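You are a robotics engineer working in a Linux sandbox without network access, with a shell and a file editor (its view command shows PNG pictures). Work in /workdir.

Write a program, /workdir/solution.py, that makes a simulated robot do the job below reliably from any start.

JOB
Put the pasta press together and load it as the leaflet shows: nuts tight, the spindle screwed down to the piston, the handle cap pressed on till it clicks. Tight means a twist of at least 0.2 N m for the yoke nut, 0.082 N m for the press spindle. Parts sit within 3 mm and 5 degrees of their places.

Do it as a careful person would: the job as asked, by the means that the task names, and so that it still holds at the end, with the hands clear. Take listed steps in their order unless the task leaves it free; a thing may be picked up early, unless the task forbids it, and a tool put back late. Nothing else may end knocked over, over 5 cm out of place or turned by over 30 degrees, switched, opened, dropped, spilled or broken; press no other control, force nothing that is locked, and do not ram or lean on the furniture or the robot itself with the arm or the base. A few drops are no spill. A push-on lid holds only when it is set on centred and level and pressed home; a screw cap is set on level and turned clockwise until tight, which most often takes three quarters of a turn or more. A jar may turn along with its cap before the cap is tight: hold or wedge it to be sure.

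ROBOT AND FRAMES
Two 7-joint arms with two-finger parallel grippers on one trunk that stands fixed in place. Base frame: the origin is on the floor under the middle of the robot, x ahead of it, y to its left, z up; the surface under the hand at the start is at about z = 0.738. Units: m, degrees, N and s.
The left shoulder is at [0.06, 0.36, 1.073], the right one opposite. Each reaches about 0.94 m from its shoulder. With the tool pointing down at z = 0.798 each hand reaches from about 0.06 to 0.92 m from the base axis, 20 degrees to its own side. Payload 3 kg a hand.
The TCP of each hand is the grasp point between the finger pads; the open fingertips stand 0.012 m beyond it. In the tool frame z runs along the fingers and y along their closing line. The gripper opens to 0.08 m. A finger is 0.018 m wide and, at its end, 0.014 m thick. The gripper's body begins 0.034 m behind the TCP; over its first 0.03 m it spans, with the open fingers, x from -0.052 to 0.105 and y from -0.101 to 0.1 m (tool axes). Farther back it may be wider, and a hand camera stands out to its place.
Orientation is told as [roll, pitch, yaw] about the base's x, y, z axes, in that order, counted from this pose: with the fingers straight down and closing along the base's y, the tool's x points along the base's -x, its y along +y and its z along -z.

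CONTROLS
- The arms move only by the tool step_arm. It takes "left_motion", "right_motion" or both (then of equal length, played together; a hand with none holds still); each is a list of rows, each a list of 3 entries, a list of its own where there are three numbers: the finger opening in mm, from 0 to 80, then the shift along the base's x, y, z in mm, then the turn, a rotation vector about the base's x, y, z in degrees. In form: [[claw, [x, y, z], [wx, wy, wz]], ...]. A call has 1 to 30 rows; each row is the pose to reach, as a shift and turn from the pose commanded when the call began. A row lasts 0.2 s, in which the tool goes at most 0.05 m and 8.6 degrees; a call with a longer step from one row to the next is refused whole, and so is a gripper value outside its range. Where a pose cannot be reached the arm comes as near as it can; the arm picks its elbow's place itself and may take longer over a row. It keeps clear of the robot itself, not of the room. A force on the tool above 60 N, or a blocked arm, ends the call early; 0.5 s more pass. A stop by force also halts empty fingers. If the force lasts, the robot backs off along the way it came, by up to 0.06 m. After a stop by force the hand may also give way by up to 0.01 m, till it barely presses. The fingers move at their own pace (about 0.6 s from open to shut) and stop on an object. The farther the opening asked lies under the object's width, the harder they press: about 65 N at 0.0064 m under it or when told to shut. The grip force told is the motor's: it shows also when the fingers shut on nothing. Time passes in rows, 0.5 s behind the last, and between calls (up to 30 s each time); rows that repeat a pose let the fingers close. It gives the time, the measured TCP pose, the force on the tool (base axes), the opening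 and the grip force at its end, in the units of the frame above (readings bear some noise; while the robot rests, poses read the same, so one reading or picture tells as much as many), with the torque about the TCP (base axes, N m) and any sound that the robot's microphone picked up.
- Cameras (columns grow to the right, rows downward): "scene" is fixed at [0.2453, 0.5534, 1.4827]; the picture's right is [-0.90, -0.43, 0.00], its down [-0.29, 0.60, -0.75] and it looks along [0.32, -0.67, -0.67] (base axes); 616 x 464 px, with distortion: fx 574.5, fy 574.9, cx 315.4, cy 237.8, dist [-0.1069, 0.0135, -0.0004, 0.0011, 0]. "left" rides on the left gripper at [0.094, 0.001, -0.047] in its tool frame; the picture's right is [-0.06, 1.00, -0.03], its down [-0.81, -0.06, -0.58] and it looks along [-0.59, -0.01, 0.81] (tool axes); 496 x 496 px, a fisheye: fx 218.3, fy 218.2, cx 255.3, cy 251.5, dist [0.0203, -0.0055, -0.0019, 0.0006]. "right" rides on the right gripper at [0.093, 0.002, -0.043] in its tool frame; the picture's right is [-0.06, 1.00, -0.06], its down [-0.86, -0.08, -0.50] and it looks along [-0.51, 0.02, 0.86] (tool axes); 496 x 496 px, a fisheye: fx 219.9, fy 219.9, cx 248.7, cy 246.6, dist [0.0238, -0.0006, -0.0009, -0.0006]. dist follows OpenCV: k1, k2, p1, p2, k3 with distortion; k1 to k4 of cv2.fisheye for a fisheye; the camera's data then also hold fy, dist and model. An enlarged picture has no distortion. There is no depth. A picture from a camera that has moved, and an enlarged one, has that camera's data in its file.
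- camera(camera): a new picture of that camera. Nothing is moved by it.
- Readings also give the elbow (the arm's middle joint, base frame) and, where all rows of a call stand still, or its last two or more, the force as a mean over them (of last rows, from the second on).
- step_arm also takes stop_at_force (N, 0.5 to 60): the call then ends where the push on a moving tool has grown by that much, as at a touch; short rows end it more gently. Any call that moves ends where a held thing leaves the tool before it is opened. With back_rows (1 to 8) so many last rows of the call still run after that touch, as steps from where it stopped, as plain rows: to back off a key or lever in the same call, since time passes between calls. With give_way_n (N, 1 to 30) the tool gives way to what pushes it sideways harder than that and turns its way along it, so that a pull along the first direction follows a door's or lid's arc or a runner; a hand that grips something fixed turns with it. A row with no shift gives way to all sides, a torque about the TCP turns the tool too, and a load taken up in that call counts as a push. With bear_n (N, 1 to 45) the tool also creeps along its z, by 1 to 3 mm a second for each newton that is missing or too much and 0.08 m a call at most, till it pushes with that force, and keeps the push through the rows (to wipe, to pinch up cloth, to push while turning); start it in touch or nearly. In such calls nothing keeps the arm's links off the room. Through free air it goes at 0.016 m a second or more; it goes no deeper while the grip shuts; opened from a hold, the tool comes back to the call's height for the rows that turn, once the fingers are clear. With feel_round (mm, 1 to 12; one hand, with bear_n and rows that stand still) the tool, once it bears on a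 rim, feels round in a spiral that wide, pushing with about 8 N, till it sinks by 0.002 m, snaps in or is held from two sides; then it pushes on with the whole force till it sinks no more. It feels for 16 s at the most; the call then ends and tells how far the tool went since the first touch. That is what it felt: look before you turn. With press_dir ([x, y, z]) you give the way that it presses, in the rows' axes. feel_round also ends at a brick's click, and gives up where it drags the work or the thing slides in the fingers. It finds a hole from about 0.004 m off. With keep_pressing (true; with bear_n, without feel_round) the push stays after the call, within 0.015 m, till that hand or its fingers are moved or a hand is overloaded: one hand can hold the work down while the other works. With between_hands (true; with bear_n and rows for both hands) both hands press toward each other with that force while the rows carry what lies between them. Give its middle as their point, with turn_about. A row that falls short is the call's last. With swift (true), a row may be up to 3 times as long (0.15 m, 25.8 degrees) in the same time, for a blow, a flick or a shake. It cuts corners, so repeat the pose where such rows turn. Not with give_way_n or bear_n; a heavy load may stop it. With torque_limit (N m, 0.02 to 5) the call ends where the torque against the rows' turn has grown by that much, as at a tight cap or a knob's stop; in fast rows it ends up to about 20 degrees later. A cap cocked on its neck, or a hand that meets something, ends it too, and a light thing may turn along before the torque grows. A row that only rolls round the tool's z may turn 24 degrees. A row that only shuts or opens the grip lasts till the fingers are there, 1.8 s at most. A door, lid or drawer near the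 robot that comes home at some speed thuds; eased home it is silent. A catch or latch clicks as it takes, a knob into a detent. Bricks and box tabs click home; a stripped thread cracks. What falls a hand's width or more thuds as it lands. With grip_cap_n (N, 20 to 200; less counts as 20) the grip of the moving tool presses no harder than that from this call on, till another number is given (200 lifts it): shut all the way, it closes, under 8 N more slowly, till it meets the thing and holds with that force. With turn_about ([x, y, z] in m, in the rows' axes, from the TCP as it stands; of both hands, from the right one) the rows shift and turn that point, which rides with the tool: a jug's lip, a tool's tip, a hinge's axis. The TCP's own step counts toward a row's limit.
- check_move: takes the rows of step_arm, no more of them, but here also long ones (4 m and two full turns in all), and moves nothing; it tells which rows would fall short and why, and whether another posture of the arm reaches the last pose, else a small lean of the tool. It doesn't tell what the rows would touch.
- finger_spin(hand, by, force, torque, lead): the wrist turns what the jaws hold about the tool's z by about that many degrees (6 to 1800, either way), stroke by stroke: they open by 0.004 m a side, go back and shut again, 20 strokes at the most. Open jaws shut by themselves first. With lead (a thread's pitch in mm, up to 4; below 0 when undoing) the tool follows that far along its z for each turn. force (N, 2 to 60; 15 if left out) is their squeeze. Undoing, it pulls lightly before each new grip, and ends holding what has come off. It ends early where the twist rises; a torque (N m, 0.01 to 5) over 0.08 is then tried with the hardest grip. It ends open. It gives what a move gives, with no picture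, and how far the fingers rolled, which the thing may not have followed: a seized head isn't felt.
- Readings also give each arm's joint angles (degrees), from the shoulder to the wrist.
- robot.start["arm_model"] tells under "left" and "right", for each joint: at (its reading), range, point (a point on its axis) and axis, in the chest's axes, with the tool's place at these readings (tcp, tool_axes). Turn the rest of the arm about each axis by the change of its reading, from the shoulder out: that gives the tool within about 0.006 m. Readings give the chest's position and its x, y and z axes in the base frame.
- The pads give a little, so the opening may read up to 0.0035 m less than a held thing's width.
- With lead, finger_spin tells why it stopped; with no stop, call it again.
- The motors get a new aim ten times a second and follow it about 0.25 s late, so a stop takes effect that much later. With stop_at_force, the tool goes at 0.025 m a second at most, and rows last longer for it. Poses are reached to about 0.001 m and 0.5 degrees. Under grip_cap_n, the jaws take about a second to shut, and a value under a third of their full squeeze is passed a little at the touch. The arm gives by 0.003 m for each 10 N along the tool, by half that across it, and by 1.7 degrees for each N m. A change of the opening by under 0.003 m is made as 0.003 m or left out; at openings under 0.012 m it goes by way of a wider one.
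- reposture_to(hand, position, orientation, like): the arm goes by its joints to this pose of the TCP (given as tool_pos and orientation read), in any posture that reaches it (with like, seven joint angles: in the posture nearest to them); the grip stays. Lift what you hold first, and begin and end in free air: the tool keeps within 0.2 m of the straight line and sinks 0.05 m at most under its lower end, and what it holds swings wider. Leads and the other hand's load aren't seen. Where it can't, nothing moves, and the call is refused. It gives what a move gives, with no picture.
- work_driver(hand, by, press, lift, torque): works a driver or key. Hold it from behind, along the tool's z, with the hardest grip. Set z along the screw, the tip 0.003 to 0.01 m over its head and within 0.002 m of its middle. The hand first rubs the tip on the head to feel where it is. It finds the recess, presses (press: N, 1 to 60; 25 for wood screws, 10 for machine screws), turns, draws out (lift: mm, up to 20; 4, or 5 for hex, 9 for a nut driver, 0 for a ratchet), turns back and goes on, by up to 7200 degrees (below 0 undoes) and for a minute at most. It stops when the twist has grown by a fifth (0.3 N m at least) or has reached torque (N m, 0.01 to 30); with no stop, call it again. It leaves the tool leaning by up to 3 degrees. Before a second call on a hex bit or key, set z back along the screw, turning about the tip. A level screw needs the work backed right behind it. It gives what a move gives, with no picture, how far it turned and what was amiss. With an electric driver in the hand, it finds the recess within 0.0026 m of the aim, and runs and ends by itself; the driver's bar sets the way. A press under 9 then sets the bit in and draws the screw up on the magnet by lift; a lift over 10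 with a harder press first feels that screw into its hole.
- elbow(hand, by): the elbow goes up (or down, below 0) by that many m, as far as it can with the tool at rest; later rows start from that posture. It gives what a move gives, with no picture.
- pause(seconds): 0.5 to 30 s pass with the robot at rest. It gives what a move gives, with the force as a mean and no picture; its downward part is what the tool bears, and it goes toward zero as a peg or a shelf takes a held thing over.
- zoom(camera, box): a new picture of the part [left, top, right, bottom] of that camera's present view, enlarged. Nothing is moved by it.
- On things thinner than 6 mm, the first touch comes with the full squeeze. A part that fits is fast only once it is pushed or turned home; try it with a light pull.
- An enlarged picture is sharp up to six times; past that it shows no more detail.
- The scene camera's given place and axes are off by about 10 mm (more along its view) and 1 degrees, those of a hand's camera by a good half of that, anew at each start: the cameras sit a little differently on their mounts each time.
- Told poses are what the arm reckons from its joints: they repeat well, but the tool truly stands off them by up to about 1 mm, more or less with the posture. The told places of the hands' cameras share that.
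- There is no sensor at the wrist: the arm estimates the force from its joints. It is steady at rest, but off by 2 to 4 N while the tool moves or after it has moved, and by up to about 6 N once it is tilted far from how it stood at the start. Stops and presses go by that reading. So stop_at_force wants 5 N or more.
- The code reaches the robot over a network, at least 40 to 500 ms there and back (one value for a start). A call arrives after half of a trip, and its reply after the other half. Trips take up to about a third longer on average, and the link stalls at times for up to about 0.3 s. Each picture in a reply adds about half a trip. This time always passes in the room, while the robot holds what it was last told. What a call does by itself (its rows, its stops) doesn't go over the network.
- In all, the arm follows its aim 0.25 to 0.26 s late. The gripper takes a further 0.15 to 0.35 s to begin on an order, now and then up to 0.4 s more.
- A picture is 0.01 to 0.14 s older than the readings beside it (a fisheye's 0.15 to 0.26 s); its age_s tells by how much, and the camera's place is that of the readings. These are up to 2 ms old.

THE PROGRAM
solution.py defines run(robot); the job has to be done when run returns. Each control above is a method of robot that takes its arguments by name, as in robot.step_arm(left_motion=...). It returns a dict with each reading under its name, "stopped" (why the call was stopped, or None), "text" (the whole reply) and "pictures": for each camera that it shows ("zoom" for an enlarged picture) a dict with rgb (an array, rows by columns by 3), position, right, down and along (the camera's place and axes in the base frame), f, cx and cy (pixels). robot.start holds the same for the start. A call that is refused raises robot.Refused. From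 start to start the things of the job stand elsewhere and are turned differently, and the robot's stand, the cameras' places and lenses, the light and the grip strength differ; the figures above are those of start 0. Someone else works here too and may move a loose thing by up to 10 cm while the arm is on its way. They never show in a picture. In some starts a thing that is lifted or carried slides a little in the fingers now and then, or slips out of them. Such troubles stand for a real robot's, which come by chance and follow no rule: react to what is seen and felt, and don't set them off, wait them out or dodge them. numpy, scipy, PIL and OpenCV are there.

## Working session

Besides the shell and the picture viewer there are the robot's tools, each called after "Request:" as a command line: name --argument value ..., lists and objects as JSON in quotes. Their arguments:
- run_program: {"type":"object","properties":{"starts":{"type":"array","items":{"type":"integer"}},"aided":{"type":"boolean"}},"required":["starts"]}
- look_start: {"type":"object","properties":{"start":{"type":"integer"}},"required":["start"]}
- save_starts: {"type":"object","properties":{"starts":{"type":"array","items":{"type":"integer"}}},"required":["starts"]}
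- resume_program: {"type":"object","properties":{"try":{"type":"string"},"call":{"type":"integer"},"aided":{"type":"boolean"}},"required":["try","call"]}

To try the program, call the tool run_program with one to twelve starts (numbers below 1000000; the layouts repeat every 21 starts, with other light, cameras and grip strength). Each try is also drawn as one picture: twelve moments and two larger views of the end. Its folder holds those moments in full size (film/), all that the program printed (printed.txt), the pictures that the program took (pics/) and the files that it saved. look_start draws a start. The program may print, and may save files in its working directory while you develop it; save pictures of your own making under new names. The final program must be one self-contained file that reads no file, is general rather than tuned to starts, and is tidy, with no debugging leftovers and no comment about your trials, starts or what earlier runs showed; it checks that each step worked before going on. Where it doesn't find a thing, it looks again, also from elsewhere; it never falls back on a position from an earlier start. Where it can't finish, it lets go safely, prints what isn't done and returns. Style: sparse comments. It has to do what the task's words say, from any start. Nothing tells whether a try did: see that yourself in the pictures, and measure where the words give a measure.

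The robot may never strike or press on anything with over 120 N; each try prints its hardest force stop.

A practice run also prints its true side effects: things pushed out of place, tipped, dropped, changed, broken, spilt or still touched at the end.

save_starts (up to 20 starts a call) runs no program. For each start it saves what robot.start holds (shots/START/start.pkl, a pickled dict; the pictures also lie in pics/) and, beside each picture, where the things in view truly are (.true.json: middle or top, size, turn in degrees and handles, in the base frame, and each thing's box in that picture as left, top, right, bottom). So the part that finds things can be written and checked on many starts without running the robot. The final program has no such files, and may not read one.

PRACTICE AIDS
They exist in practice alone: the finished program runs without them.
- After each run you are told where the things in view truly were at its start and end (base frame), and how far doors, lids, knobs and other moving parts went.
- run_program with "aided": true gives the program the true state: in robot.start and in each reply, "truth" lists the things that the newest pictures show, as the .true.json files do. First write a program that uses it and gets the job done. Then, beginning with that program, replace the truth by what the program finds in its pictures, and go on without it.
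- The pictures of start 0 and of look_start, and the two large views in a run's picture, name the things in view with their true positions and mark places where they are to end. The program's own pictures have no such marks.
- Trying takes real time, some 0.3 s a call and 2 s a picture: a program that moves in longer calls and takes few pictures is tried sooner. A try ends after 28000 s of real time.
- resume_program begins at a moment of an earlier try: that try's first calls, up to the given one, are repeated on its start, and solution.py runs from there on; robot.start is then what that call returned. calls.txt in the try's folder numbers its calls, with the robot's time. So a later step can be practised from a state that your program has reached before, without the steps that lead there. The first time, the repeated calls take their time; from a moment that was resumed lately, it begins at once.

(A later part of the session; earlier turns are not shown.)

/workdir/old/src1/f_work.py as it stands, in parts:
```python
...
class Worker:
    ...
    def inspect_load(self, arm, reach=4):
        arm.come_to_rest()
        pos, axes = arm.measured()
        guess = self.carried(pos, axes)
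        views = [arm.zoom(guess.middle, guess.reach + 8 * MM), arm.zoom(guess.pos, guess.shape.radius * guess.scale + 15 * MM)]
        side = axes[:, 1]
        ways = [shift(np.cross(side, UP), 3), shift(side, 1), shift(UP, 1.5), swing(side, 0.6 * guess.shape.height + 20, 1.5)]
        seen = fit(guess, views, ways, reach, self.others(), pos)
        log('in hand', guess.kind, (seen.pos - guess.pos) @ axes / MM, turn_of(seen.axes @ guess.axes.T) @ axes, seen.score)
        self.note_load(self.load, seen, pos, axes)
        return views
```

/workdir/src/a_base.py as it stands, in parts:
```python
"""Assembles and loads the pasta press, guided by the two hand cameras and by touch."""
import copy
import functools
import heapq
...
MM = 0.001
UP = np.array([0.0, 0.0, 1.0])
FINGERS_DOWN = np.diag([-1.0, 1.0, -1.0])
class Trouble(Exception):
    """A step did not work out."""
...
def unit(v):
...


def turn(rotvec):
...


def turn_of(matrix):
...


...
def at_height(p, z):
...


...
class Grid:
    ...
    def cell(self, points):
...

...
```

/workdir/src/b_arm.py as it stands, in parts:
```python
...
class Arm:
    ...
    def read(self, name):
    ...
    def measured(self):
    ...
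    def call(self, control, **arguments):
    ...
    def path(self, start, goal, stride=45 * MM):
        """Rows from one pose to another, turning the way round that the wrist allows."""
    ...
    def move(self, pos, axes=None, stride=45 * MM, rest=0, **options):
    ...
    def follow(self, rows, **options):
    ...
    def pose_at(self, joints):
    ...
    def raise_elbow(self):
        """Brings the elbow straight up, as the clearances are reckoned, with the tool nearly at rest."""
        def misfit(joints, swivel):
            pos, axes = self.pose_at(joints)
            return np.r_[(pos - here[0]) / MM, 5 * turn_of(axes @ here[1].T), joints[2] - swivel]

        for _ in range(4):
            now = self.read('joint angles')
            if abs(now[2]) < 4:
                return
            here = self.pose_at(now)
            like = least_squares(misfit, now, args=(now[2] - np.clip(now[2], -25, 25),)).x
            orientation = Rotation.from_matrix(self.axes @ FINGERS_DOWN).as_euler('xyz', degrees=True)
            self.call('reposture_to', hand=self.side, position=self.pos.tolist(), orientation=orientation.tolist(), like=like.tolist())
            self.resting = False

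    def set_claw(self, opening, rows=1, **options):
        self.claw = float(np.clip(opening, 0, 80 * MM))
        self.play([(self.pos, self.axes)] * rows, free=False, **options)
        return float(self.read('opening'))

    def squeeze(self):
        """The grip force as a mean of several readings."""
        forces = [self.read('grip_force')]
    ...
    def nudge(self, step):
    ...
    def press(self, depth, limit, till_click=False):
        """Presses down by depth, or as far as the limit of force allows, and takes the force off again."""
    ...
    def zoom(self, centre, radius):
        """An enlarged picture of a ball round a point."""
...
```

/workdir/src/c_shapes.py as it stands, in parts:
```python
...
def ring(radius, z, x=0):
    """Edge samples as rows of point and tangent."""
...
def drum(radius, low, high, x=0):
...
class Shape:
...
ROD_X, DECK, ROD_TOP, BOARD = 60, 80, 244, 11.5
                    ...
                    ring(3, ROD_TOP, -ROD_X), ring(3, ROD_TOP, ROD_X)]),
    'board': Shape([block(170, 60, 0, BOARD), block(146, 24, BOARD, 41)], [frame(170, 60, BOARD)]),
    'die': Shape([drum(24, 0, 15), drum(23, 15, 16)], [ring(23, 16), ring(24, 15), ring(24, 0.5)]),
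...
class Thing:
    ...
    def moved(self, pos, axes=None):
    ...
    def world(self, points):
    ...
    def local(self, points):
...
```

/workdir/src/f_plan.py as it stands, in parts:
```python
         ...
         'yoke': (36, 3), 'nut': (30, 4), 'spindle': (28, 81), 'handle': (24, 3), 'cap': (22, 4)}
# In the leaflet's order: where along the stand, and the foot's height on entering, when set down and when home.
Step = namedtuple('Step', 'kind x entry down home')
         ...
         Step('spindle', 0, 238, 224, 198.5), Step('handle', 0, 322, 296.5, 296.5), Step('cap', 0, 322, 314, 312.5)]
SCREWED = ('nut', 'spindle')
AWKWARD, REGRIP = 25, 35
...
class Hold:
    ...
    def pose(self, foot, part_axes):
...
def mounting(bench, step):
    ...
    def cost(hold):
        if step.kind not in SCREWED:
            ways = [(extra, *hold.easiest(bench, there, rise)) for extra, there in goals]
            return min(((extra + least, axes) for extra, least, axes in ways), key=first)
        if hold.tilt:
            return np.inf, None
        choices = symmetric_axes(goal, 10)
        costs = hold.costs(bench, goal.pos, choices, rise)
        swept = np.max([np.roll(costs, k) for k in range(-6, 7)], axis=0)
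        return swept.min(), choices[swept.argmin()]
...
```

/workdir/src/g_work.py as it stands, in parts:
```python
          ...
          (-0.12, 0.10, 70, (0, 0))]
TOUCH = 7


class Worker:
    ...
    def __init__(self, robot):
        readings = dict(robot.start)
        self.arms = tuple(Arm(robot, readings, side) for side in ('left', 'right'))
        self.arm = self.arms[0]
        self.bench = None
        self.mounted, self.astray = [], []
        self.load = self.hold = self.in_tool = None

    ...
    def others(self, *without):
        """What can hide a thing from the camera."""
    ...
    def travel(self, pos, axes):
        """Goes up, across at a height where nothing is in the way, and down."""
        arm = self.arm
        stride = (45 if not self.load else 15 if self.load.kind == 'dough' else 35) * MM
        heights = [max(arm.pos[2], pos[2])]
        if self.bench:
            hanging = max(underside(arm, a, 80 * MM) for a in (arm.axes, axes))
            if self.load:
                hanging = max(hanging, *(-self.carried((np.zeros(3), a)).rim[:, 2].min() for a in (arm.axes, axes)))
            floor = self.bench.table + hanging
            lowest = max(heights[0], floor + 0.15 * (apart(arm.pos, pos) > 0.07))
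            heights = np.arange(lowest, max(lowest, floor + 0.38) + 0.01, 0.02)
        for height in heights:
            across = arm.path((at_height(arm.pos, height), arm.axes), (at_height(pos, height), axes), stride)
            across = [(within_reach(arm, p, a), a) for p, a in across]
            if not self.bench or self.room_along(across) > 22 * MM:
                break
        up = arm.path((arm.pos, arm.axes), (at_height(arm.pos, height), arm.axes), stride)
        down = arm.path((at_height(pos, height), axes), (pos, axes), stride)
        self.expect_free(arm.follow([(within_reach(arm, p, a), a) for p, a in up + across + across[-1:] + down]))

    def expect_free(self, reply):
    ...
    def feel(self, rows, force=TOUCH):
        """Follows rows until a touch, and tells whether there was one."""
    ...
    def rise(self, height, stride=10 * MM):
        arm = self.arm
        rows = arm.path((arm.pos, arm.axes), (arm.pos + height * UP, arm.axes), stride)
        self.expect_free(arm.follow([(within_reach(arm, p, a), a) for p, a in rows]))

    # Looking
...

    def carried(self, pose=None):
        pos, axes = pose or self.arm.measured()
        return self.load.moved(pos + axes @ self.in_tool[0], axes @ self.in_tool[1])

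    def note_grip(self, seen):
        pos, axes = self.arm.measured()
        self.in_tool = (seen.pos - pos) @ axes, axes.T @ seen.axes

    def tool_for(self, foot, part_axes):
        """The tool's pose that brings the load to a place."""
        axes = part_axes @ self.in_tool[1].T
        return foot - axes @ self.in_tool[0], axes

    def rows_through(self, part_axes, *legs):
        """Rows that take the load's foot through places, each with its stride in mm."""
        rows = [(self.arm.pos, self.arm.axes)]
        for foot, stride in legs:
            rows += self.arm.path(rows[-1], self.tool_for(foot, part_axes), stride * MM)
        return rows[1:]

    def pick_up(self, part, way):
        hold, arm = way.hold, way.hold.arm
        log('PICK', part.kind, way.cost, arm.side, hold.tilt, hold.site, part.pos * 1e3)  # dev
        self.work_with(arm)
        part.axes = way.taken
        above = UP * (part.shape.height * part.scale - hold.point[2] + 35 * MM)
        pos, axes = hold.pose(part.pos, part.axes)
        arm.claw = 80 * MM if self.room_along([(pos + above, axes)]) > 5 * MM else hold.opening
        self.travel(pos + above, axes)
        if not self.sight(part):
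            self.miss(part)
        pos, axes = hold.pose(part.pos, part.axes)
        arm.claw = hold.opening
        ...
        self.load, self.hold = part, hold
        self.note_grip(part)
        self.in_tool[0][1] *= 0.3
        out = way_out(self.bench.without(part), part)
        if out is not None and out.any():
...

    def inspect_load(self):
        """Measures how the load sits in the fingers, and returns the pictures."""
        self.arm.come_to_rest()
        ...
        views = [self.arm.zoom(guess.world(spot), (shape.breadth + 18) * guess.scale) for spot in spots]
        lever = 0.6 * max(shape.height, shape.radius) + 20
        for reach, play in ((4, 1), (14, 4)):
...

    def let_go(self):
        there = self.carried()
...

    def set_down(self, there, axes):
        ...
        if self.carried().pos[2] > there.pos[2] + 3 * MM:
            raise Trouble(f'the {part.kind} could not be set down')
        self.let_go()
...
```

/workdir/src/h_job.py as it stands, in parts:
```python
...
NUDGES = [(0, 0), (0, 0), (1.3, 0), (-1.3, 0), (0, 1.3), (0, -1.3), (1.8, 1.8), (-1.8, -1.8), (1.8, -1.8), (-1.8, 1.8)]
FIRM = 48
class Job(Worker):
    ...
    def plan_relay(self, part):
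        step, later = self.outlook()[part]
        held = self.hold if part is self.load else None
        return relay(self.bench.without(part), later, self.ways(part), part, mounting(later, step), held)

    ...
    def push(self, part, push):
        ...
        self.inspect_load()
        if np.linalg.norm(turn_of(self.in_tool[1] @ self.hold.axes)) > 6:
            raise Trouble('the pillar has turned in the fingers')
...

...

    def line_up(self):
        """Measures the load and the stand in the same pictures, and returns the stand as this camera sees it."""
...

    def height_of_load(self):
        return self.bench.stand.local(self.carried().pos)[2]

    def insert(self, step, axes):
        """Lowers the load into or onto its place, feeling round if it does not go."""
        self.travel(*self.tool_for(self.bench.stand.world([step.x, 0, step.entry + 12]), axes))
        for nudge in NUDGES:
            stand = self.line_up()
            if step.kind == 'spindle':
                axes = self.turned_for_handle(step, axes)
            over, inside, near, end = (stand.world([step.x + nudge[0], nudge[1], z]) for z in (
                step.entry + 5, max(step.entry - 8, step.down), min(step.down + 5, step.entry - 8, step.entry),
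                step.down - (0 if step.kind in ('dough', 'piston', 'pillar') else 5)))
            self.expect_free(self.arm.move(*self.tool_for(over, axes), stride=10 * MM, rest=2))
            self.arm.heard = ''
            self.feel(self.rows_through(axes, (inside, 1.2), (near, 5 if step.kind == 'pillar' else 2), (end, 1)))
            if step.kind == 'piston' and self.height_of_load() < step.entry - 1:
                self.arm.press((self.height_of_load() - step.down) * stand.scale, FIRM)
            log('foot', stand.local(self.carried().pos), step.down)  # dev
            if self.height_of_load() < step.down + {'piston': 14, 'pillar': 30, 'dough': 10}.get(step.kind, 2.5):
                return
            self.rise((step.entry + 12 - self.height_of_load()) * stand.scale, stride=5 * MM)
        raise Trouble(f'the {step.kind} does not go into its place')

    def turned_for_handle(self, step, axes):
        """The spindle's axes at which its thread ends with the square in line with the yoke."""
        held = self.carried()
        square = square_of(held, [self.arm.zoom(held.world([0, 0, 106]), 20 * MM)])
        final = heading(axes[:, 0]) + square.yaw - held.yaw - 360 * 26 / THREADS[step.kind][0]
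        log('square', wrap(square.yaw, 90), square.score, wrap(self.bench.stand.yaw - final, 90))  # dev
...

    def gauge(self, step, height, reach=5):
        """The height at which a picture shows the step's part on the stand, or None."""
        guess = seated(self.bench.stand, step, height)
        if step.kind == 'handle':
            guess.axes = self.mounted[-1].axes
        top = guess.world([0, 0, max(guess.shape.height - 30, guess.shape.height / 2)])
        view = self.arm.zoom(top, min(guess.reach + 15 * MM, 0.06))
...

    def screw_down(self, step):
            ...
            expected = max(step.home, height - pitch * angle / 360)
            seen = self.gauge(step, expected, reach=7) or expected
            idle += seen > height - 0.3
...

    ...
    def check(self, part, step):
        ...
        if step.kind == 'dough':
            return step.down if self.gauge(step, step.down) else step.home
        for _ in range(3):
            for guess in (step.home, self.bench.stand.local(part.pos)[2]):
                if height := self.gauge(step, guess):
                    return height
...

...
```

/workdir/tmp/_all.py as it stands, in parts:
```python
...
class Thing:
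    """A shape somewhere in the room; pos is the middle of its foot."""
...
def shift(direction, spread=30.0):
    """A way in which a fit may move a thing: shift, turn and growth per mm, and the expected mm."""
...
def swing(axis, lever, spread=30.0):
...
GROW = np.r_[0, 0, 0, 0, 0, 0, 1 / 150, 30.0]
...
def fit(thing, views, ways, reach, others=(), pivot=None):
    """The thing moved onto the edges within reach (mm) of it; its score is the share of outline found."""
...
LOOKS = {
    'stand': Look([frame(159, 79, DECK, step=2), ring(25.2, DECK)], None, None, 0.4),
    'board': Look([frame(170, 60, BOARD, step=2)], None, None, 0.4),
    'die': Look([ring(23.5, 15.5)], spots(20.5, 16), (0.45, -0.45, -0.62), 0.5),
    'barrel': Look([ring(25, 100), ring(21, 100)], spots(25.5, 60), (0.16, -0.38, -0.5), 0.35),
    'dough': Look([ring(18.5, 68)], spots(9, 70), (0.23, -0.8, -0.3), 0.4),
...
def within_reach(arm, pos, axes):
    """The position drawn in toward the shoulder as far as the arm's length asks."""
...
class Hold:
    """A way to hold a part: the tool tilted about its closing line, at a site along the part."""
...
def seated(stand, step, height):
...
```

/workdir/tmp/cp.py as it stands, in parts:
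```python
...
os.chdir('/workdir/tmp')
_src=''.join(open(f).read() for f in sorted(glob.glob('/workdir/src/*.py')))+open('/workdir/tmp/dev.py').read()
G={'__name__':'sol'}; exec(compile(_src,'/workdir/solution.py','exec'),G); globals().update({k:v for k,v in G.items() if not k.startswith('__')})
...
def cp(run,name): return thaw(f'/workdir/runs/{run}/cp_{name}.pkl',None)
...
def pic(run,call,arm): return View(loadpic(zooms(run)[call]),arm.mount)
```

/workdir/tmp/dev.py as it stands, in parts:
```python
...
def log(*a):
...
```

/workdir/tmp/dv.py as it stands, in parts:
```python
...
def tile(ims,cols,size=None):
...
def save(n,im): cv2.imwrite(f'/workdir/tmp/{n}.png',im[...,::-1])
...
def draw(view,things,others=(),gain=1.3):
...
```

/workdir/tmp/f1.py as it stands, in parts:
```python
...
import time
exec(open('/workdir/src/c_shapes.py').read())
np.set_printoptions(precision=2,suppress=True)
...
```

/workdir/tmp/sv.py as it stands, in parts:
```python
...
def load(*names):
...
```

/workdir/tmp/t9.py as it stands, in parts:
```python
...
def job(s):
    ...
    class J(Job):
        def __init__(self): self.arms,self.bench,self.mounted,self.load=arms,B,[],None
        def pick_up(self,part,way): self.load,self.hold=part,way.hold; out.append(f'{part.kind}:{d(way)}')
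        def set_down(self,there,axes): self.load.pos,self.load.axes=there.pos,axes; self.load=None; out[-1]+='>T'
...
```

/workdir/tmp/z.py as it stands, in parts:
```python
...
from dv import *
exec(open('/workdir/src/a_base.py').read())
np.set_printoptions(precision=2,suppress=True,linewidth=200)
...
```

```bash
cd /workdir
grep -c "LEFT" runs/025_start*/log.txt; tmp/lg 025_start4 SURVEY "PICK yoke" | grep -v "TEXT\|CHECKP" | grep -v "^ #" | cut -c1-110 | tr '\n' '|' | sed 's/|PICK/\nPICK/g'; echo; grep "LEFT\|heard" runs/025_start*/log.txt | cut -c1-230; grep CHECKPOINT runs/025_start19/log.txt | tr '\n' ' '; W=150 tmp/lg 025_start19 "PICK dough" "gauge" | cut -c1-130
```

```text
runs/025_start0/log.txt:0
runs/025_start19/log.txt:8
runs/025_start4/log.txt:1
runs/025_start9/log.txt:0
SURVEY 737.35 [729.5 -120.31 737.35] 95.5 0.36 [('pillar', 1.04), ('spindle', 1.02), ('nut', 0.99), ('yoke', 0|STUCK []
PICK die 17.29 right 0 0 [555.78 -148.9 737.35]|sight die [0.25 0.54] 0.0 0.7 0.88|opening 44.8 45.84|in hand die [0.82 0.05 -0.01] -0.25 0.63|stand [-0.05 0.72] 0.34 0.44|foot [-0.05 -0.28 74.46] 74|gauge die [0.04 0.03 74.94] 74 0.67
PICK barrel 9.75 right 0 0 [639.86 -224.77 737.35]|sight barrel [-0.27 -0.07] 0.0 0.64 1.76|opening 47.7 47.75|in hand barrel [0.6 -0.12 -0.59] 0.17 0.66|stand [1.14 0.37] -0.58 0.52|foot [0.02 0.11 80.5 ] 80|gauge barrel [0.06 -0.02 81.66] 80 0.36
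PICK dough 9.17 right 0 0 [666.98 123.89 737.35]|sight dough [0.66 3.69] 0.0 0.06 0.05|TROUBLE <run_path>.Trouble: the dough is not where it was|stock handle [-0.12 0.16 0. ] 1.02|stock cap [-0.35 -0.38 0. ] 0.88|stock piston [-0.58 -1.25 0. ] 0.79|stock dough [-38.96 -33.46 0. ] 0.85
PICK dough 8.0 right 0 0 [628.02 90.43 737.35]|sight dough [0.24 1.93] 0.0 0.58 1.32|opening 32.2 36.29|in hand dough [-1.9 -0.95 0.6 ] -0.29 0.32|stand [-0.46 0.42] -0.09 0.5|foot [-0.08 -0.4 134.76] 135|gauge dough [-0. 0. 128.7] 135 0.16
PICK piston 8.14 right 0 0 [576.38 -85.36 737.35]|sight piston [1.43 2.03] 0.0 0.49 1.13|opening 37.7 39.16|in hand piston [0.53 0.17 -0.27] 0.21 0.55|stand [-0.21 0.65] -0.12 0.45|foot [0.49 -0.9 160.59] 160.5|gauge piston [0.03 0.04 161.84] 160 0.21|gauge piston [0.03 0.04 161.89] 160.59 0.21|gauge piston [0.06 0.05 161.52] 160 0.37
PICK pillar 13.66 right 0 0 [836.96 -281.88 748.33]|sight pillar [-0.04 0.7 ] 0.0 0.57 1.71|opening 15.9 17.19|in hand pillar [1.04 -0.04 -0.55] 0.31 0.53|stand [0.44 0.62] 0.18 0.59|foot [-59.29 -0.15 91.96] 92|gauge pillar [-59.92 0.14 81.4 ] 80 0.52
PICK pillar 14.9 right 0 0 [823.08 -197.38 748.33]|sight pillar [-0.8 1.25] 0.0 0.58 1.74|opening 16.6 17.19|in hand pillar [1.03 -0.11 -0.45] 0.26 0.49|stand [0.33 0.69] 0.08 0.54|foot [60.42 0.18 91.96] 92|gauge pillar [60.03 0.07 80.53] 80 0.49
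PICK yoke 8.87 right 0 0 [724.98 -349.85 737.35]|
runs/025_start19/log.txt:  #218 t429 l 4r c35 [0. 0. 0.]  -> [622.5 216.5 806.3] F [-0.2 -0.6  0.9] Mz 0.18 o 35.4 g 1.8 {'stopped': 'LEFT row 4 '}
runs/025_start19/log.txt:  #223 t435 l 4r c35 [0. 0. 0.]  -> [622.5 216.6 806.4] F [-0.3 -0.6  0.9] Mz 0.18 o 34.6 g 2.5 {'stopped': 'LEFT row 3 '}
runs/025_start19/log.txt:  #228 t441 l 4r c35 [0. 0. 0.]  -> [622.5 216.6 806.5] F [-0.2 -0.7  1. ] Mz 0.2 o 34.3 g 3.0 {'stopped': 'LEFT row 4 '}
runs/025_start19/log.txt:  #233 t448 l 4r c35 [0. 0. 0.]  -> [622.6 216.6 806.6] F [-0.2 -0.7  0.9] Mz 0.22 o 33.8 g 3.1 {'stopped': 'LEFT row 1 '}
runs/025_start19/log.txt:  #243 t461 l 4r c35 [0. 0. 0.]  -> [622.6 216.5 806.7] F [-0.2 -0.5  1.2] Mz 0.21 o 34.2 g 2.7 {'stopped': 'LEFT row 4 '}
runs/025_start19/log.txt:  #248 t468 l 4r c35 [0. 0. 0.]  -> [622.6 216.5 806.9] F [-0.1 -0.7  1.1] Mz 0.2 o 34.0 g 2.7 {'stopped': 'LEFT row 2 '}
runs/025_start19/log.txt:  #253 t474 l 4r c35 [0. 0. 0.]  -> [622.6 216.5 806.9] F [-0.3 -0.6  0.9] Mz 0.2 o 34.3 g 2.7 {'stopped': 'LEFT row 3 '}
runs/025_start19/log.txt:  #258 t481 l 4r c35 [0. 0. 0.]  -> [622.8 216.4 806.8] F [-0.1 -0.8  0.9] Mz 0.21 o 34.0 g 2.9 {'stopped': 'LEFT row 4 '}
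runs/025_start19/log.txt:  #600 t1509 l 4r c0 [ 0.   0.  -3.7]  -> [ 652.2   62.6 1070.9] F [-3.5 -1.5 35.5] Mz 0.31 o 20.6 g 48.7 {'heard': 'snap'}
runs/025_start4/log.txt:  #149 t292 r 4r c33 [0. 0. 0.]  -> [628.1  92.4 797.2] F [-0.8 -0.6 -0.2] Mz 0.12 o 32.2 g 3.1 {'stopped': 'LEFT row 3 '}
runs/025_start4/log.txt:  #517 t1324 l 17r c80 [-89.9  15.9  -0.1]  -> [ 629.2  -20.4 1081.9] F [ 1.   1.6 -1.3] Mz -0.08 o 79.9 g 0.1 {'heard': 'thud, thud'}
runs/025_start4/log.txt:  #665 t1585 r 4r c0 [ 0.   0.  -3.8]  -> [ 730.2 -119.2 1050.9] F [ 1.5 -0.7 11.3] Mz 0.12 o 20.0 g 43.9 {'heard': 'snap'}
CHECKPOINT survey call 60 CHECKPOINT 0 call 140 CHECKPOINT 1 call 161 CHECKPOINT 2 call 183 CHECKPOINT 3 call 277 CHECKPOINT 4 call 309 CHECKPOINT 5 call 331 CHECKPOINT 6 call 357 CHECKPOINT 7 call 384 CHECKPOINT 8 call 422 CHECKPOINT 9 call 475 CHECKPOINT 10 call 516 CHECKPOINT 11 call 576 PICK dough 8.1 left 0 0 [623.13 216.74 744.32]
 #184 t376 r 22r c66 [-300.4 -524.6 196.3] -> [352.5 -463. 1149. ] F [0.4 1.4 0.1] Mz 0.17 o 65.6 g 0.0 
 #185 t378 r 4r c66 [-21.8 -37.3 0.3] -> [330.2 -500. 1149.4] F [1.5 2. -1.9] Mz 0.03 o 65.6 g 0.1 
 #186 t383 l 22r c80 [293.3 -283.2 -172.2] -> [623. 217. 977.8] F [-0.4 -1.1 -0.4] Mz 0.17 o 79.6 g 0.0 
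 #187 t385 l 4r c80 [0. -0.1 -129.2] -> [622.8 216.7 848.8] F [0.2 0.1 1.7] Mz 0.09 o 79.6 g 0.0 
sight dough [-0.68 -0.02] 0.0 0.57 1.31
 #190 t388 l 4r c54 [-0.6 -0. -0. ] -> [622.9 216.6 848.8] F [0.2 0.1 1.6] Mz 0.08 o 53.6 g 0.1 
 #191 t391 l 11r c54 [-0.1 0. -42.8] S10 -> [622.2 216.6 805.8] F [-0.4 -0.5 0.6] Mz 0.17 o 53.6 g 0.1 
 #192 t393 l 2r c41 [0. 0. 0.] -> [622.2 216.6 805.8] F [-0.4 -0.5 0.6] Mz 0.18 o 40.6 g 0.1 
 #193 t395 l 4r c36 [0. 0. 0.] -> [622.3 216.6 805.9] F [-0.2 -0.5 0.8] Mz 0.18 o 34.7 g 2.2 
 #197 t400 l 2r c41 [0. 0. 0.] -> [622.3 216.6 805.9] F [-0.5 -0.4 0.7] Mz 0.19 o 40.6 g 0.1 
 #198 t401 l 4r c36 [0. 0. 0.] -> [622.4 216.6 806. ] F [-0.2 -0.5 0.9] Mz 0.19 o 34.6 g 1.8 
 #202 t406 l 2r c41 [0. 0. 0.] -> [622.3 216.6 806. ] F [-0.5 -0.4 0.6] Mz 0.18 o 40.6 g 0.1 
 #203 t408 l 4r c36 [0. 0. 0.] -> [622.4 216.5 806.1] F [-0.2 -0.6 1. ] Mz 0.2 o 34.7 g 1.9 
 #207 t413 l 2r c41 [0. 0. 0.] -> [622.4 216.6 806.1] F [-0.5 -0.4 0.6] Mz 0.19 o 40.7 g 0.1 
 #208 t415 l 4r c36 [0. 0. 0.] -> [622.4 216.5 806.2] F [-0.2 -0.5 0.8] Mz 0.2 o 35.9 g 1.1 
 #212 t420 l 2r c41 [0. 0. 0.] -> [622.4 216.5 806.1] F [-0.5 -0.5 0.6] Mz 0.18 o 40.9 g 0.0 
 #213 t422 l 4r c36 [0. 0. 0.] -> [622.4 216.5 806.2] F [-0.3 -0.6 0.7] Mz 0.21 o 36.1 g 0.4 
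 #217 t427 l 2r c40 [0. 0. 0.] -> [622.4 216.5 806.2] F [-0.5 -0.5 0.6] Mz 0.18 o 40.1 g 0.1 
 #218 t429 l 4r c35 [0. 0. 0.] -> [622.5 216.5 806.3] F [-0.2 -0.6 0.9] Mz 0.18 o 35.4 g 1.8 {'stopped': 'LEFT row 4 '}
 #222 t434 l 2r c40 [0. 0. 0.] -> [622.4 216.5 806.3] F [-0.4 -0.6 0.6] Mz 0.21 o 39.4 g 0.1 
 #223 t435 l 4r c35 [0. 0. 0.] -> [622.5 216.6 806.4] F [-0.3 -0.6 0.9] Mz 0.18 o 34.6 g 2.5 {'stopped': 'LEFT row 3 '}
 #227 t440 l 2r c40 [0. 0. 0.] -> [622.5 216.6 806.4] F [-0.5 -0.6 0.6] Mz 0.19 o 39.5 g 0.0 
 #228 t441 l 4r c35 [0. 0. 0.] -> [622.5 216.6 806.5] F [-0.2 -0.7 1. ] Mz 0.2 o 34.3 g 3.0 {'stopped': 'LEFT row 4 '}
 #232 t446 l 2r c40 [0. 0. 0.] -> [622.5 216.6 806.5] F [-0.4 -0.6 0.6] Mz 0.21 o 39.4 g 0.0 
 #233 t448 l 4r c35 [0. 0. 0.] -> [622.6 216.6 806.6] F [-0.2 -0.7 0.9] Mz 0.22 o 33.8 g 3.1 {'stopped': 'LEFT row 1 '}
 #237 t453 l 2r c40 [0. 0. 0.] -> [622.5 216.6 806.6] F [-0.4 -0.5 0.7] Mz 0.19 o 39.8 g 0.1 
 #238 t455 l 4r c35 [0. 0. 0.] -> [622.6 216.6 806.6] F [-0.3 -0.6 0.8] Mz 0.2 o 35.2 g 1.8 
 #242 t460 l 2r c39 [0. 0. 0.] -> [622.5 216.6 806.6] F [-0.4 -0.6 0.7] Mz 0.19 o 39.2 g 0.1 
 #243 t461 l 4r c35 [0. 0. 0.] -> [622.6 216.5 806.7] F [-0.2 -0.5 1.2] Mz 0.21 o 34.2 g 2.7 {'stopped': 'LEFT row 4 '}
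 #247 t466 l 2r c39 [0. 0. 0.] -> [622.5 216.5 806.7] F [-0.4 -0.6 0.8] Mz 0.19 o 39.2 g 0.0 
 #248 t468 l 4r c35 [0. 0. 0.] -> [622.6 216.5 806.9] F [-0.1 -0.7 1.1] Mz 0.2 o 34.0 g 2.7 {'stopped': 'LEFT row 2 '}
 #252 t473 l 2r c39 [0. 0. 0.] -> [622.6 216.5 806.9] F [-0.3 -0.7 0.7] Mz 0.2 o 39.0 g 0.1 
 #253 t474 l 4r c35 [0. 0. 0.] -> [622.6 216.5 806.9] F [-0.3 -0.6 0.9] Mz 0.2 o 34.3 g 2.7 {'stopped': 'LEFT row 3 '}
 #257 t479 l 2r c39 [0. 0. 0.] -> [622.6 216.5 806.9] F [-0.4 -0.7 0.7] Mz 0.2 o 39.2 g 0.0 
 #258 t481 l 4r c35 [0. 0. 0.] -> [622.8 216.4 806.8] F [-0.1 -0.8 0.9] Mz 0.21 o 34.0 g 2.9 {'stopped': 'LEFT row 4 '}
opening 34.0 37.66
 #262 t487 l 11r c35 [0. 0. 50.] -> [622.3 216.4 856. ] F [-1.2 -1.4 -2.9] Mz -0.05 o 34.0 g 2.9 
 #263 t492 l 22r c35 [11.1 -56.1 220.7] -> [633.5 160. 1077.2] F [-1.2 0.1 -0.8] Mz 0.06 o 34.0 g 2.3 
 #264 t496 l 17r c35 [19.4 -98.1 -80. ] -> [652.9 61.3 996.9] F [-1.3 -1.3 -0.4] Mz 0.19 o 34.0 g 2.5 
in hand dough [-2.38 -0.98 0.58] -0.17 0.31
stand [-0.34 0.48] -0.38 0.51
 #270 t501 l 3r c35 [-1.4 2.8 -6.3] -> [651.5 64.6 991.1] F [-1.2 -2.1 -0.6] Mz 0.15 o 34.0 g 3.3 
 #271 t506 l 22r c35 [0. 0. -34.8] S7 -> [652.2 64.8 956.6] F [-0.1 -1.4 -0.7] Mz 0.23 o 34.0 g 2.5 
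 #272 t509 l 12r c35 [0. 0. -14.9] S7 -> [651.9 65.1 941.3] F [-0.5 -1.1 -0.3] Mz 0.3 o 34.0 g 2.6 
foot [0.31 -0.23 135.11] 135
 #273 t511 l 4r c54 [0. 0. 0.] -> [652. 65.1 941.4] F [-0.5 -1.1 0.5] Mz 0.29 o 54.0 g 0.1 
 #274 t513 l 6r c54 [0. 0. 37.8] -> [652.1 65.2 979.5] F [-0.9 -0.2 -0.6] Mz -0.07 o 54.0 g 0.1 
gauge dough [0.01 0. 138.08] 135 0.13
```

```bash
cd /workdir && cat > tmp/u1.py <<'E'
from cp import *
ims=[]
for run,name,calls,tcp in (('025_start19','2',None,None),('025_start4','2',None,None)):
    j=cp(run,name); L=open(f'/workdir/runs/{run}/log.txt').read().split('\n')
    k=next(i for i,l in enumerate(L) if 'in hand dough' in l); calls=[int(l.split()[0][1:]) for l in L[k-2:k]]
    mv=L[k-3]; side=mv.split()[2]; tcp=np.array([float(x) for x in mv.split('-> [')[1].split(']')[0].split()])/1e3
    a=j.arms[side=='r']; V=[pic(run,c,a) for c in calls]; sc=j.bench.stand.scale
    g=Thing('dough',sc,tcp-Hold(a,'dough',sc).point)
    s=fit(g,V,[shift([1,0,0],3),shift([0,1,0],3),shift(UP,2),swing([1,0,0],60,2),swing([0,1,0],60,2)],4,(),tcp); print((s.pos-g.pos)*1e3,turn_of(s.axes),s.score)
    s2=fit(g,V,[shift([1,0,0],3),shift([0,1,0],3),shift(UP,2),GROW],4,(),tcp); print((s2.pos-g.pos)*1e3,s2.scale/sc,s2.score)
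    ims+=[draw(v,[g]) for v in V]
save('a',tile(ims,4,400))
E
python tmp/u1.py
```

```text
[-0.26 -0.27 -0.52] [-0.04  0.38 -0.  ] 0.2658706183979986
[ 0.58 -0.08  0.31] 0.9097919280695754 0.3549382910359888
[ 0.96  1.62 -0.32] [0.1  0.01 0.01] 0.22458168053508842
[0.57 0.98 0.74] 0.9111446207665336 0.370594343222625
```

View /workdir/tmp/a.png

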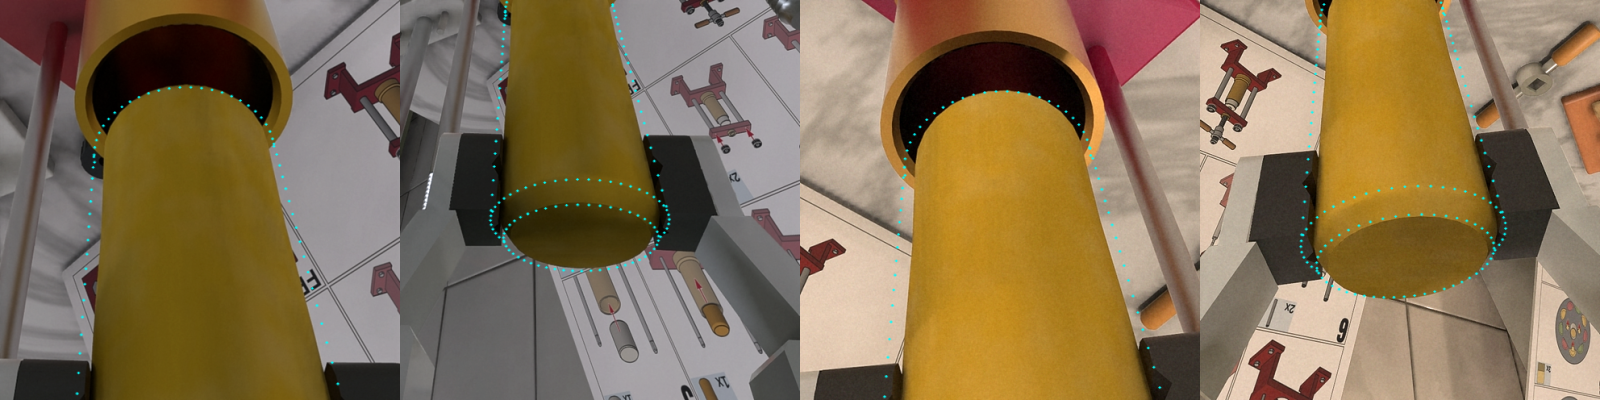

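```bash
cd /workdir && cat > tmp/ed.py <<'E'
def sub(f, *pairs):
    p='/workdir/src/'+f if '/' not in f else f; s=open(p).read()
    for a,b in zip(pairs[::2],pairs[1::2]):
        assert s.count(a)==1,(f,s.count(a),a[:70])
        s=s.replace(a,b)
    open(p,'w').write(s)
def between(f, start, end, new):
    p='/workdir/src/'+f; s=open(p).read()
    assert s.count(start)==1,(f,s.count(start),start)
    i=s.index(start); j=s.index(end,i+1) if end else len(s)
    open(p,'w').write(s[:i]+new+s[j:])
E
python - <<'E'
import sys; sys.path.insert(0,'/workdir/tmp')
from ed import *
between('b_arm.py','        for _ in range(4):\n            now = self.read(\'joint angles\')','    def set_claw','''        orientation = Rotation.from_matrix(self.axes @ FINGERS_DOWN).as_euler('xyz', degrees=True)
        joints = self.read('joint angles')
        here = self.pose_at(joints)
        for swivel in np.linspace(joints[2], 0, int((abs(joints[2]) + 45) / 25))[1:]:
            joints = least_squares(misfit, joints, args=(swivel,)).x
            with contextlib.suppress(self.robot.Refused):
                self.call('reposture_to', hand=self.side, position=self.pos.tolist(), orientation=orientation.tolist(),
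                          like=joints.tolist())
                self.settled, self.resting = 3, False

''')
sub('a_base.py','import copy\n','import contextlib\nimport copy\n')
sub('g_work.py',
'self.load = self.hold = self.in_tool = None','self.load = self.hold = self.grip = None',
'''        self.expect_free(arm.follow([(within_reach(arm, p, a), a) for p, a in up + across + across[-1:] + down]))
''','''        self.glide(up + across + across[-1:])
        if self.bench:
            arm.raise_elbow()
        self.glide(down)

    def glide(self, rows):
        self.expect_free(self.arm.follow([(within_reach(self.arm, p, a), a) for p, a in rows]))
''',
'''        rows = arm.path((arm.pos, arm.axes), (arm.pos + height * UP, arm.axes), stride)
        self.expect_free(arm.follow([(within_reach(arm, p, a), a) for p, a in rows]))
''','''        self.glide(arm.path((arm.pos, arm.axes), (arm.pos + height * UP, arm.axes), stride))
''')
between('g_work.py','    def carried(self','    def rows_through','''    def carried(self, pose=None):
        pos, axes = pose or self.arm.measured()
        axes = axes @ self.grip.axes.T
        return self.load.moved(pos - axes @ self.grip.point, axes)

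    def note_grip(self, seen):
        """Notes how the load truly sits in the hand; hold stays as it was planned."""
        pos, axes = self.arm.measured()
        self.grip = copy.copy(self.hold)
        self.grip.point, self.grip.axes = (pos - seen.pos) @ seen.axes, seen.axes.T @ axes

''')
sub('g_work.py','''        self.note_grip(part)
        self.in_tool[0][1] *= 0.3
''','''        pos, axes = arm.measured()
        self.note_grip(part.moved(part.pos + axes[:, 1] * ((pos - part.pos) @ axes[:, 1])))
''')
between('g_work.py','        lever = 0.6 * max(shape.height','    def let_go','''        ways = [shift(UP, 1.5), swing(side, 0.6 * max(shape.height, shape.radius) + 20, 1.5)]
        if guess.kind != 'dough':
            ways += [shift(unit(np.cross(side, UP)), 3), shift(side, 1)]
        fits = []
        for drop, angle in SLIPS:
            spin = turn(side * angle)
            slipped = guess.moved(pos + spin @ (guess.pos - pos) - drop * MM * UP, spin @ guess.axes)
            fits.append(fit(slipped, views, ways, 4, self.others(self.load), pos))
        seen = max(fits, key=lambda thing: thing.score + 0.03 * (thing is fits[0]))
        log('in hand', guess.kind, (seen.pos - guess.pos) @ axes / MM, (turn_of(seen.axes @ guess.axes.T) @ axes)[1], seen.score, fits.index(seen))  # dev
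        if seen.score > 0.55 * LOOKS[guess.kind].fit:
            self.note_grip(seen)

''')
sub('g_work.py','''        """Measures how the load sits in the fingers, and returns the pictures."""''','''        """Measures how the load sits in the fingers."""''',
'TOUCH = 7\n','''# How a load may have slid (mm) or swung (degrees) between the pads.
SLIPS = [(drop, 0) for drop in (0, 6, 12, 18, -6)] + [(0, angle) for angle in (7, -7, 14, -14, 22, -22)]
TOUCH = 7
''',
'''            raise Trouble(f'the {part.kind} could not be set down')''','''            self.bench.bare[self.bench.grid.cell(there.rim)] = False
            raise Trouble(f'the {part.kind} could not be set down')''')
import re
for f in ('g_work.py','h_job.py'):
    p='/workdir/src/'+f; s=open(p).read(); open(p,'w').write(s.replace('self.tool_for(','self.grip.pose('))
sub('h_job.py','turn_of(self.in_tool[1] @ self.hold.axes)','turn_of(self.grip.axes.T @ self.hold.axes)',
'held = self.hold if part is self.load else None','held = self.grip if part is self.load else None')
between('h_job.py','    def line_up(self','    def height_of_load','''    def line_up(self, step):
        """The stand, shifted as the camera sees the piece that the load goes on to."""
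        stand = self.bench.stand
        guide = next((part for part in self.mounted if part.kind == step.guide), Thing(step.guide, stand.scale, stand.pos, stand.axes))
        spots = [stand.world([x, 0, step.entry - 4]) for x in ((-ROD_X, ROD_X) if step.kind == 'yoke' else (step.x,))]
        views = [self.arm.zoom(spot, {'stand': 90, 'barrel': 40, 'yoke': 45}.get(step.guide, 24) * MM) for spot in spots]
        ways = [shift(axis, 0.7) for axis in np.eye(3)] + [swing(UP, 60, 0.3)] * (step.kind == 'yoke')
        seen = fit(guide, views, ways, 3, self.others(guide))
        seen = stand.moved(stand.pos + seen.pos - guide.pos, seen.axes @ guide.axes.T @ stand.axes) if seen.score > 0.2 else stand
        log('guide', (seen.pos - stand.pos) @ stand.axes / MM, seen.yaw - stand.yaw, fit(guide, views, ways, 3, self.others(guide)).score)  # dev
        return seen.moved(at_height(seen.pos, stand.pos[2]))

''')
between('h_job.py','        for nudge in NUDGES:','    def turned_for_handle','''        for nudge in NUDGES:
            self.inspect_load()
            if np.linalg.norm(turn_of(self.grip.axes.T @ self.hold.axes)) > 8:
                raise Trouble(f'the {step.kind} has turned in the fingers')
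            stand = self.line_up(step)
            if step.kind == 'spindle':
                axes = self.turned_for_handle(step, axes)
            over, inside, near, end = (stand.world([step.x + nudge[0], nudge[1], z]) for z in (
                step.entry + 5, max(step.entry - 8, step.down), min(step.down + 5, max(step.entry - 8, step.down)),
                step.down - (0 if step.slack > 3 else 5)))
            self.expect_free(self.arm.move(*self.grip.pose(over, axes), stride=10 * MM, rest=2))
            self.arm.heard = ''
            touched = self.feel(self.rows_through(axes, (inside, 1.2), (near, 5 if step.kind == 'pillar' else 2), (end, 1)))
            if step.kind == 'piston' and self.height_of_load() < step.entry - 1:
                self.arm.press((self.height_of_load() - step.down) * stand.scale, FIRM)
            short = self.height_of_load() - step.down
            log('foot', stand.local(self.carried().pos), step.down, touched)  # dev
            if short < step.slack and (short > -3.5 or step.kind == 'spindle'):
                return
            self.rise((step.entry + 12 - self.height_of_load()) * stand.scale, stride=5 * MM)
        raise Trouble(f'the {step.kind} does not go into its place')

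''')
between('f_plan.py','# In the leaflet\'s order','SCREWED =','''# In the leaflet's order: what the part goes on to, where along the stand, the foot's height on entering, when let go
# and when home, and how much higher it may be let go.
Step = namedtuple('Step', 'kind guide x entry down home slack', defaults=[2.5])
STEPS = [Step('die', 'stand', 0, DECK, 74, 74),
         Step('barrel', 'stand', 0, 92, DECK, DECK),
         Step('dough', 'barrel', 0, 180, 135, 90, 10),
         Step('piston', 'barrel', 0, 180, 160.5, 160, 14),
         Step('pillar', 'rods', -ROD_X, ROD_TOP, 92, DECK, 30),
         Step('pillar', 'rods', ROD_X, ROD_TOP, 92, DECK, 30),
         Step('yoke', 'rods', 0, ROD_TOP, 212, 212),
         Step('nut', 'rods', -ROD_X, ROD_TOP, 238, 230.5),
         Step('nut', 'rods', ROD_X, ROD_TOP, 238, 230.5),
         Step('spindle', 'yoke', 0, 238, 224, 198.5),
         Step('handle', 'spindle', 0, 322, 296.5, 296.5),
         Step('cap', 'handle', 0, 322, 314, 312.5)]
''')
sub('c_shapes.py',"""    'board': Shape(""","""    'rods': Shape([drum(4, 220, ROD_TOP - 2, x) for x in (-ROD_X, ROD_X)], [ring(3, ROD_TOP, x) for x in (-ROD_X, ROD_X)]),
    'board': Shape(""")
sub('f_plan.py','''        if step.kind not in SCREWED:
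''','''        if hold.site or (hold.tilt and step.kind in SCREWED):
            return np.inf, None
        if step.kind not in SCREWED:
''','''        if hold.tilt:
            return np.inf, None
''','')
sub('h_job.py','''        if step.kind == 'spindle':
            view = arm.zoom(''','''        part.axes = self.mounted[-1].axes if step.kind == 'handle' else self.bench.stand.axes
        if step.kind == 'spindle':
            view = arm.zoom(''')
E
grep -n "extra" src/f_plan.py; tmp/build
```

```text
81:        goals = [(extra, goal.moved(goal.pos, yawed(extra) @ square.axes)) for extra in (0, 90)]
88:            ways = [(extra, *hold.easiest(bench, there, rise)) for extra, there in goals]
89:            return min(((extra + least, axes) for extra, least, axes in ways), key=first)
```

```bash
cd /workdir && python - <<'E'
import sys; sys.path.insert(0,'/workdir/tmp')
from ed import *
sub('h_job.py','''        part.axes = self.mounted[-1].axes if step.kind == 'handle' else self.bench.stand.axes
''','',
'''    def gauge(self, step, height, reach=5):
        """The height at which a picture shows the step's part on the stand, or None."""
        guess = seated(self.bench.stand, step, height)
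        if step.kind == 'handle':
            guess.axes = self.mounted[-1].axes
''','''    def gauge(self, part, step, height, reach=5):
        """The height at which a picture shows the part on the stand, or None."""
        guess = part.moved(self.bench.stand.world([step.x, 0, height]))
''','self.gauge(step, expected','self.gauge(self.load, step, expected','self.gauge(step, step.down)','self.gauge(part, step, step.down)','self.gauge(step, guess)','self.gauge(part, step, guess)')
sub('/workdir/tmp/t9.py','self.load,self.hold=part,way.hold;','self.load,self.hold,self.grip=part,way.hold,way.hold;')
E
tmp/build; cd tmp; export OMP_NUM_THREADS=1 OPENBLAS_NUM_THREADS=1; timeout 560 python t9.py 1 3 4 5 6 7 10 11 12 13 15 17 | cut -c1-330
```

```text
1 | barrel:36l-40 (3s)
3 pillar:3r~h6>T pillar:9l-18~d11~d7>T | dough:39l40 nut:27r15>T handle:29l-15@-68>T (28s)
4 | nut:17r-10>T handle:16l@-45>T (3s)
5 pillar:18r>T spindle:8r>T pillar:12l-18~n7>T nut:30r30>T | yoke:28l25@45>T nut:16r5>T (21s)
6 pillar:3l~c9>T cap:32l30>T | nut:33l25>T (9s)
7 pillar:3r~h12~h7~h7~h10~h14~h20>T | die:23r yoke:18r@-45>T nut:22l-20>T handle:29l25@-45>T (48s)
10 pillar:2r~n11>T dough:12l>T yoke:17l>T pillar:9r-18~h9~h8~h7>T | nut:23l-20>T handle:30l-20@-68>T (22s)
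11 pillar:4l~d6~d6~d6~d6>T | die:25l nut:25r-25>T (8s)
12 dough:13l>T cap:28r30>T | pillar:24l-30 pillar:27l30 spindle:19r-25>T (5s)
13 pillar:8r>T pillar:9l18~n7~n9~n10~n9>T | die:36l40 dough:24l-20 nut:25r-20>T spindle:9r>T (14s)
15 pillar:10l-18~n7~n7>T | nut:28r35>T nut:31r-25>T spindle:8r>T cap:27l40 (9s)
17 | barrel:39r40 nut:16r-5>T (3s)
```

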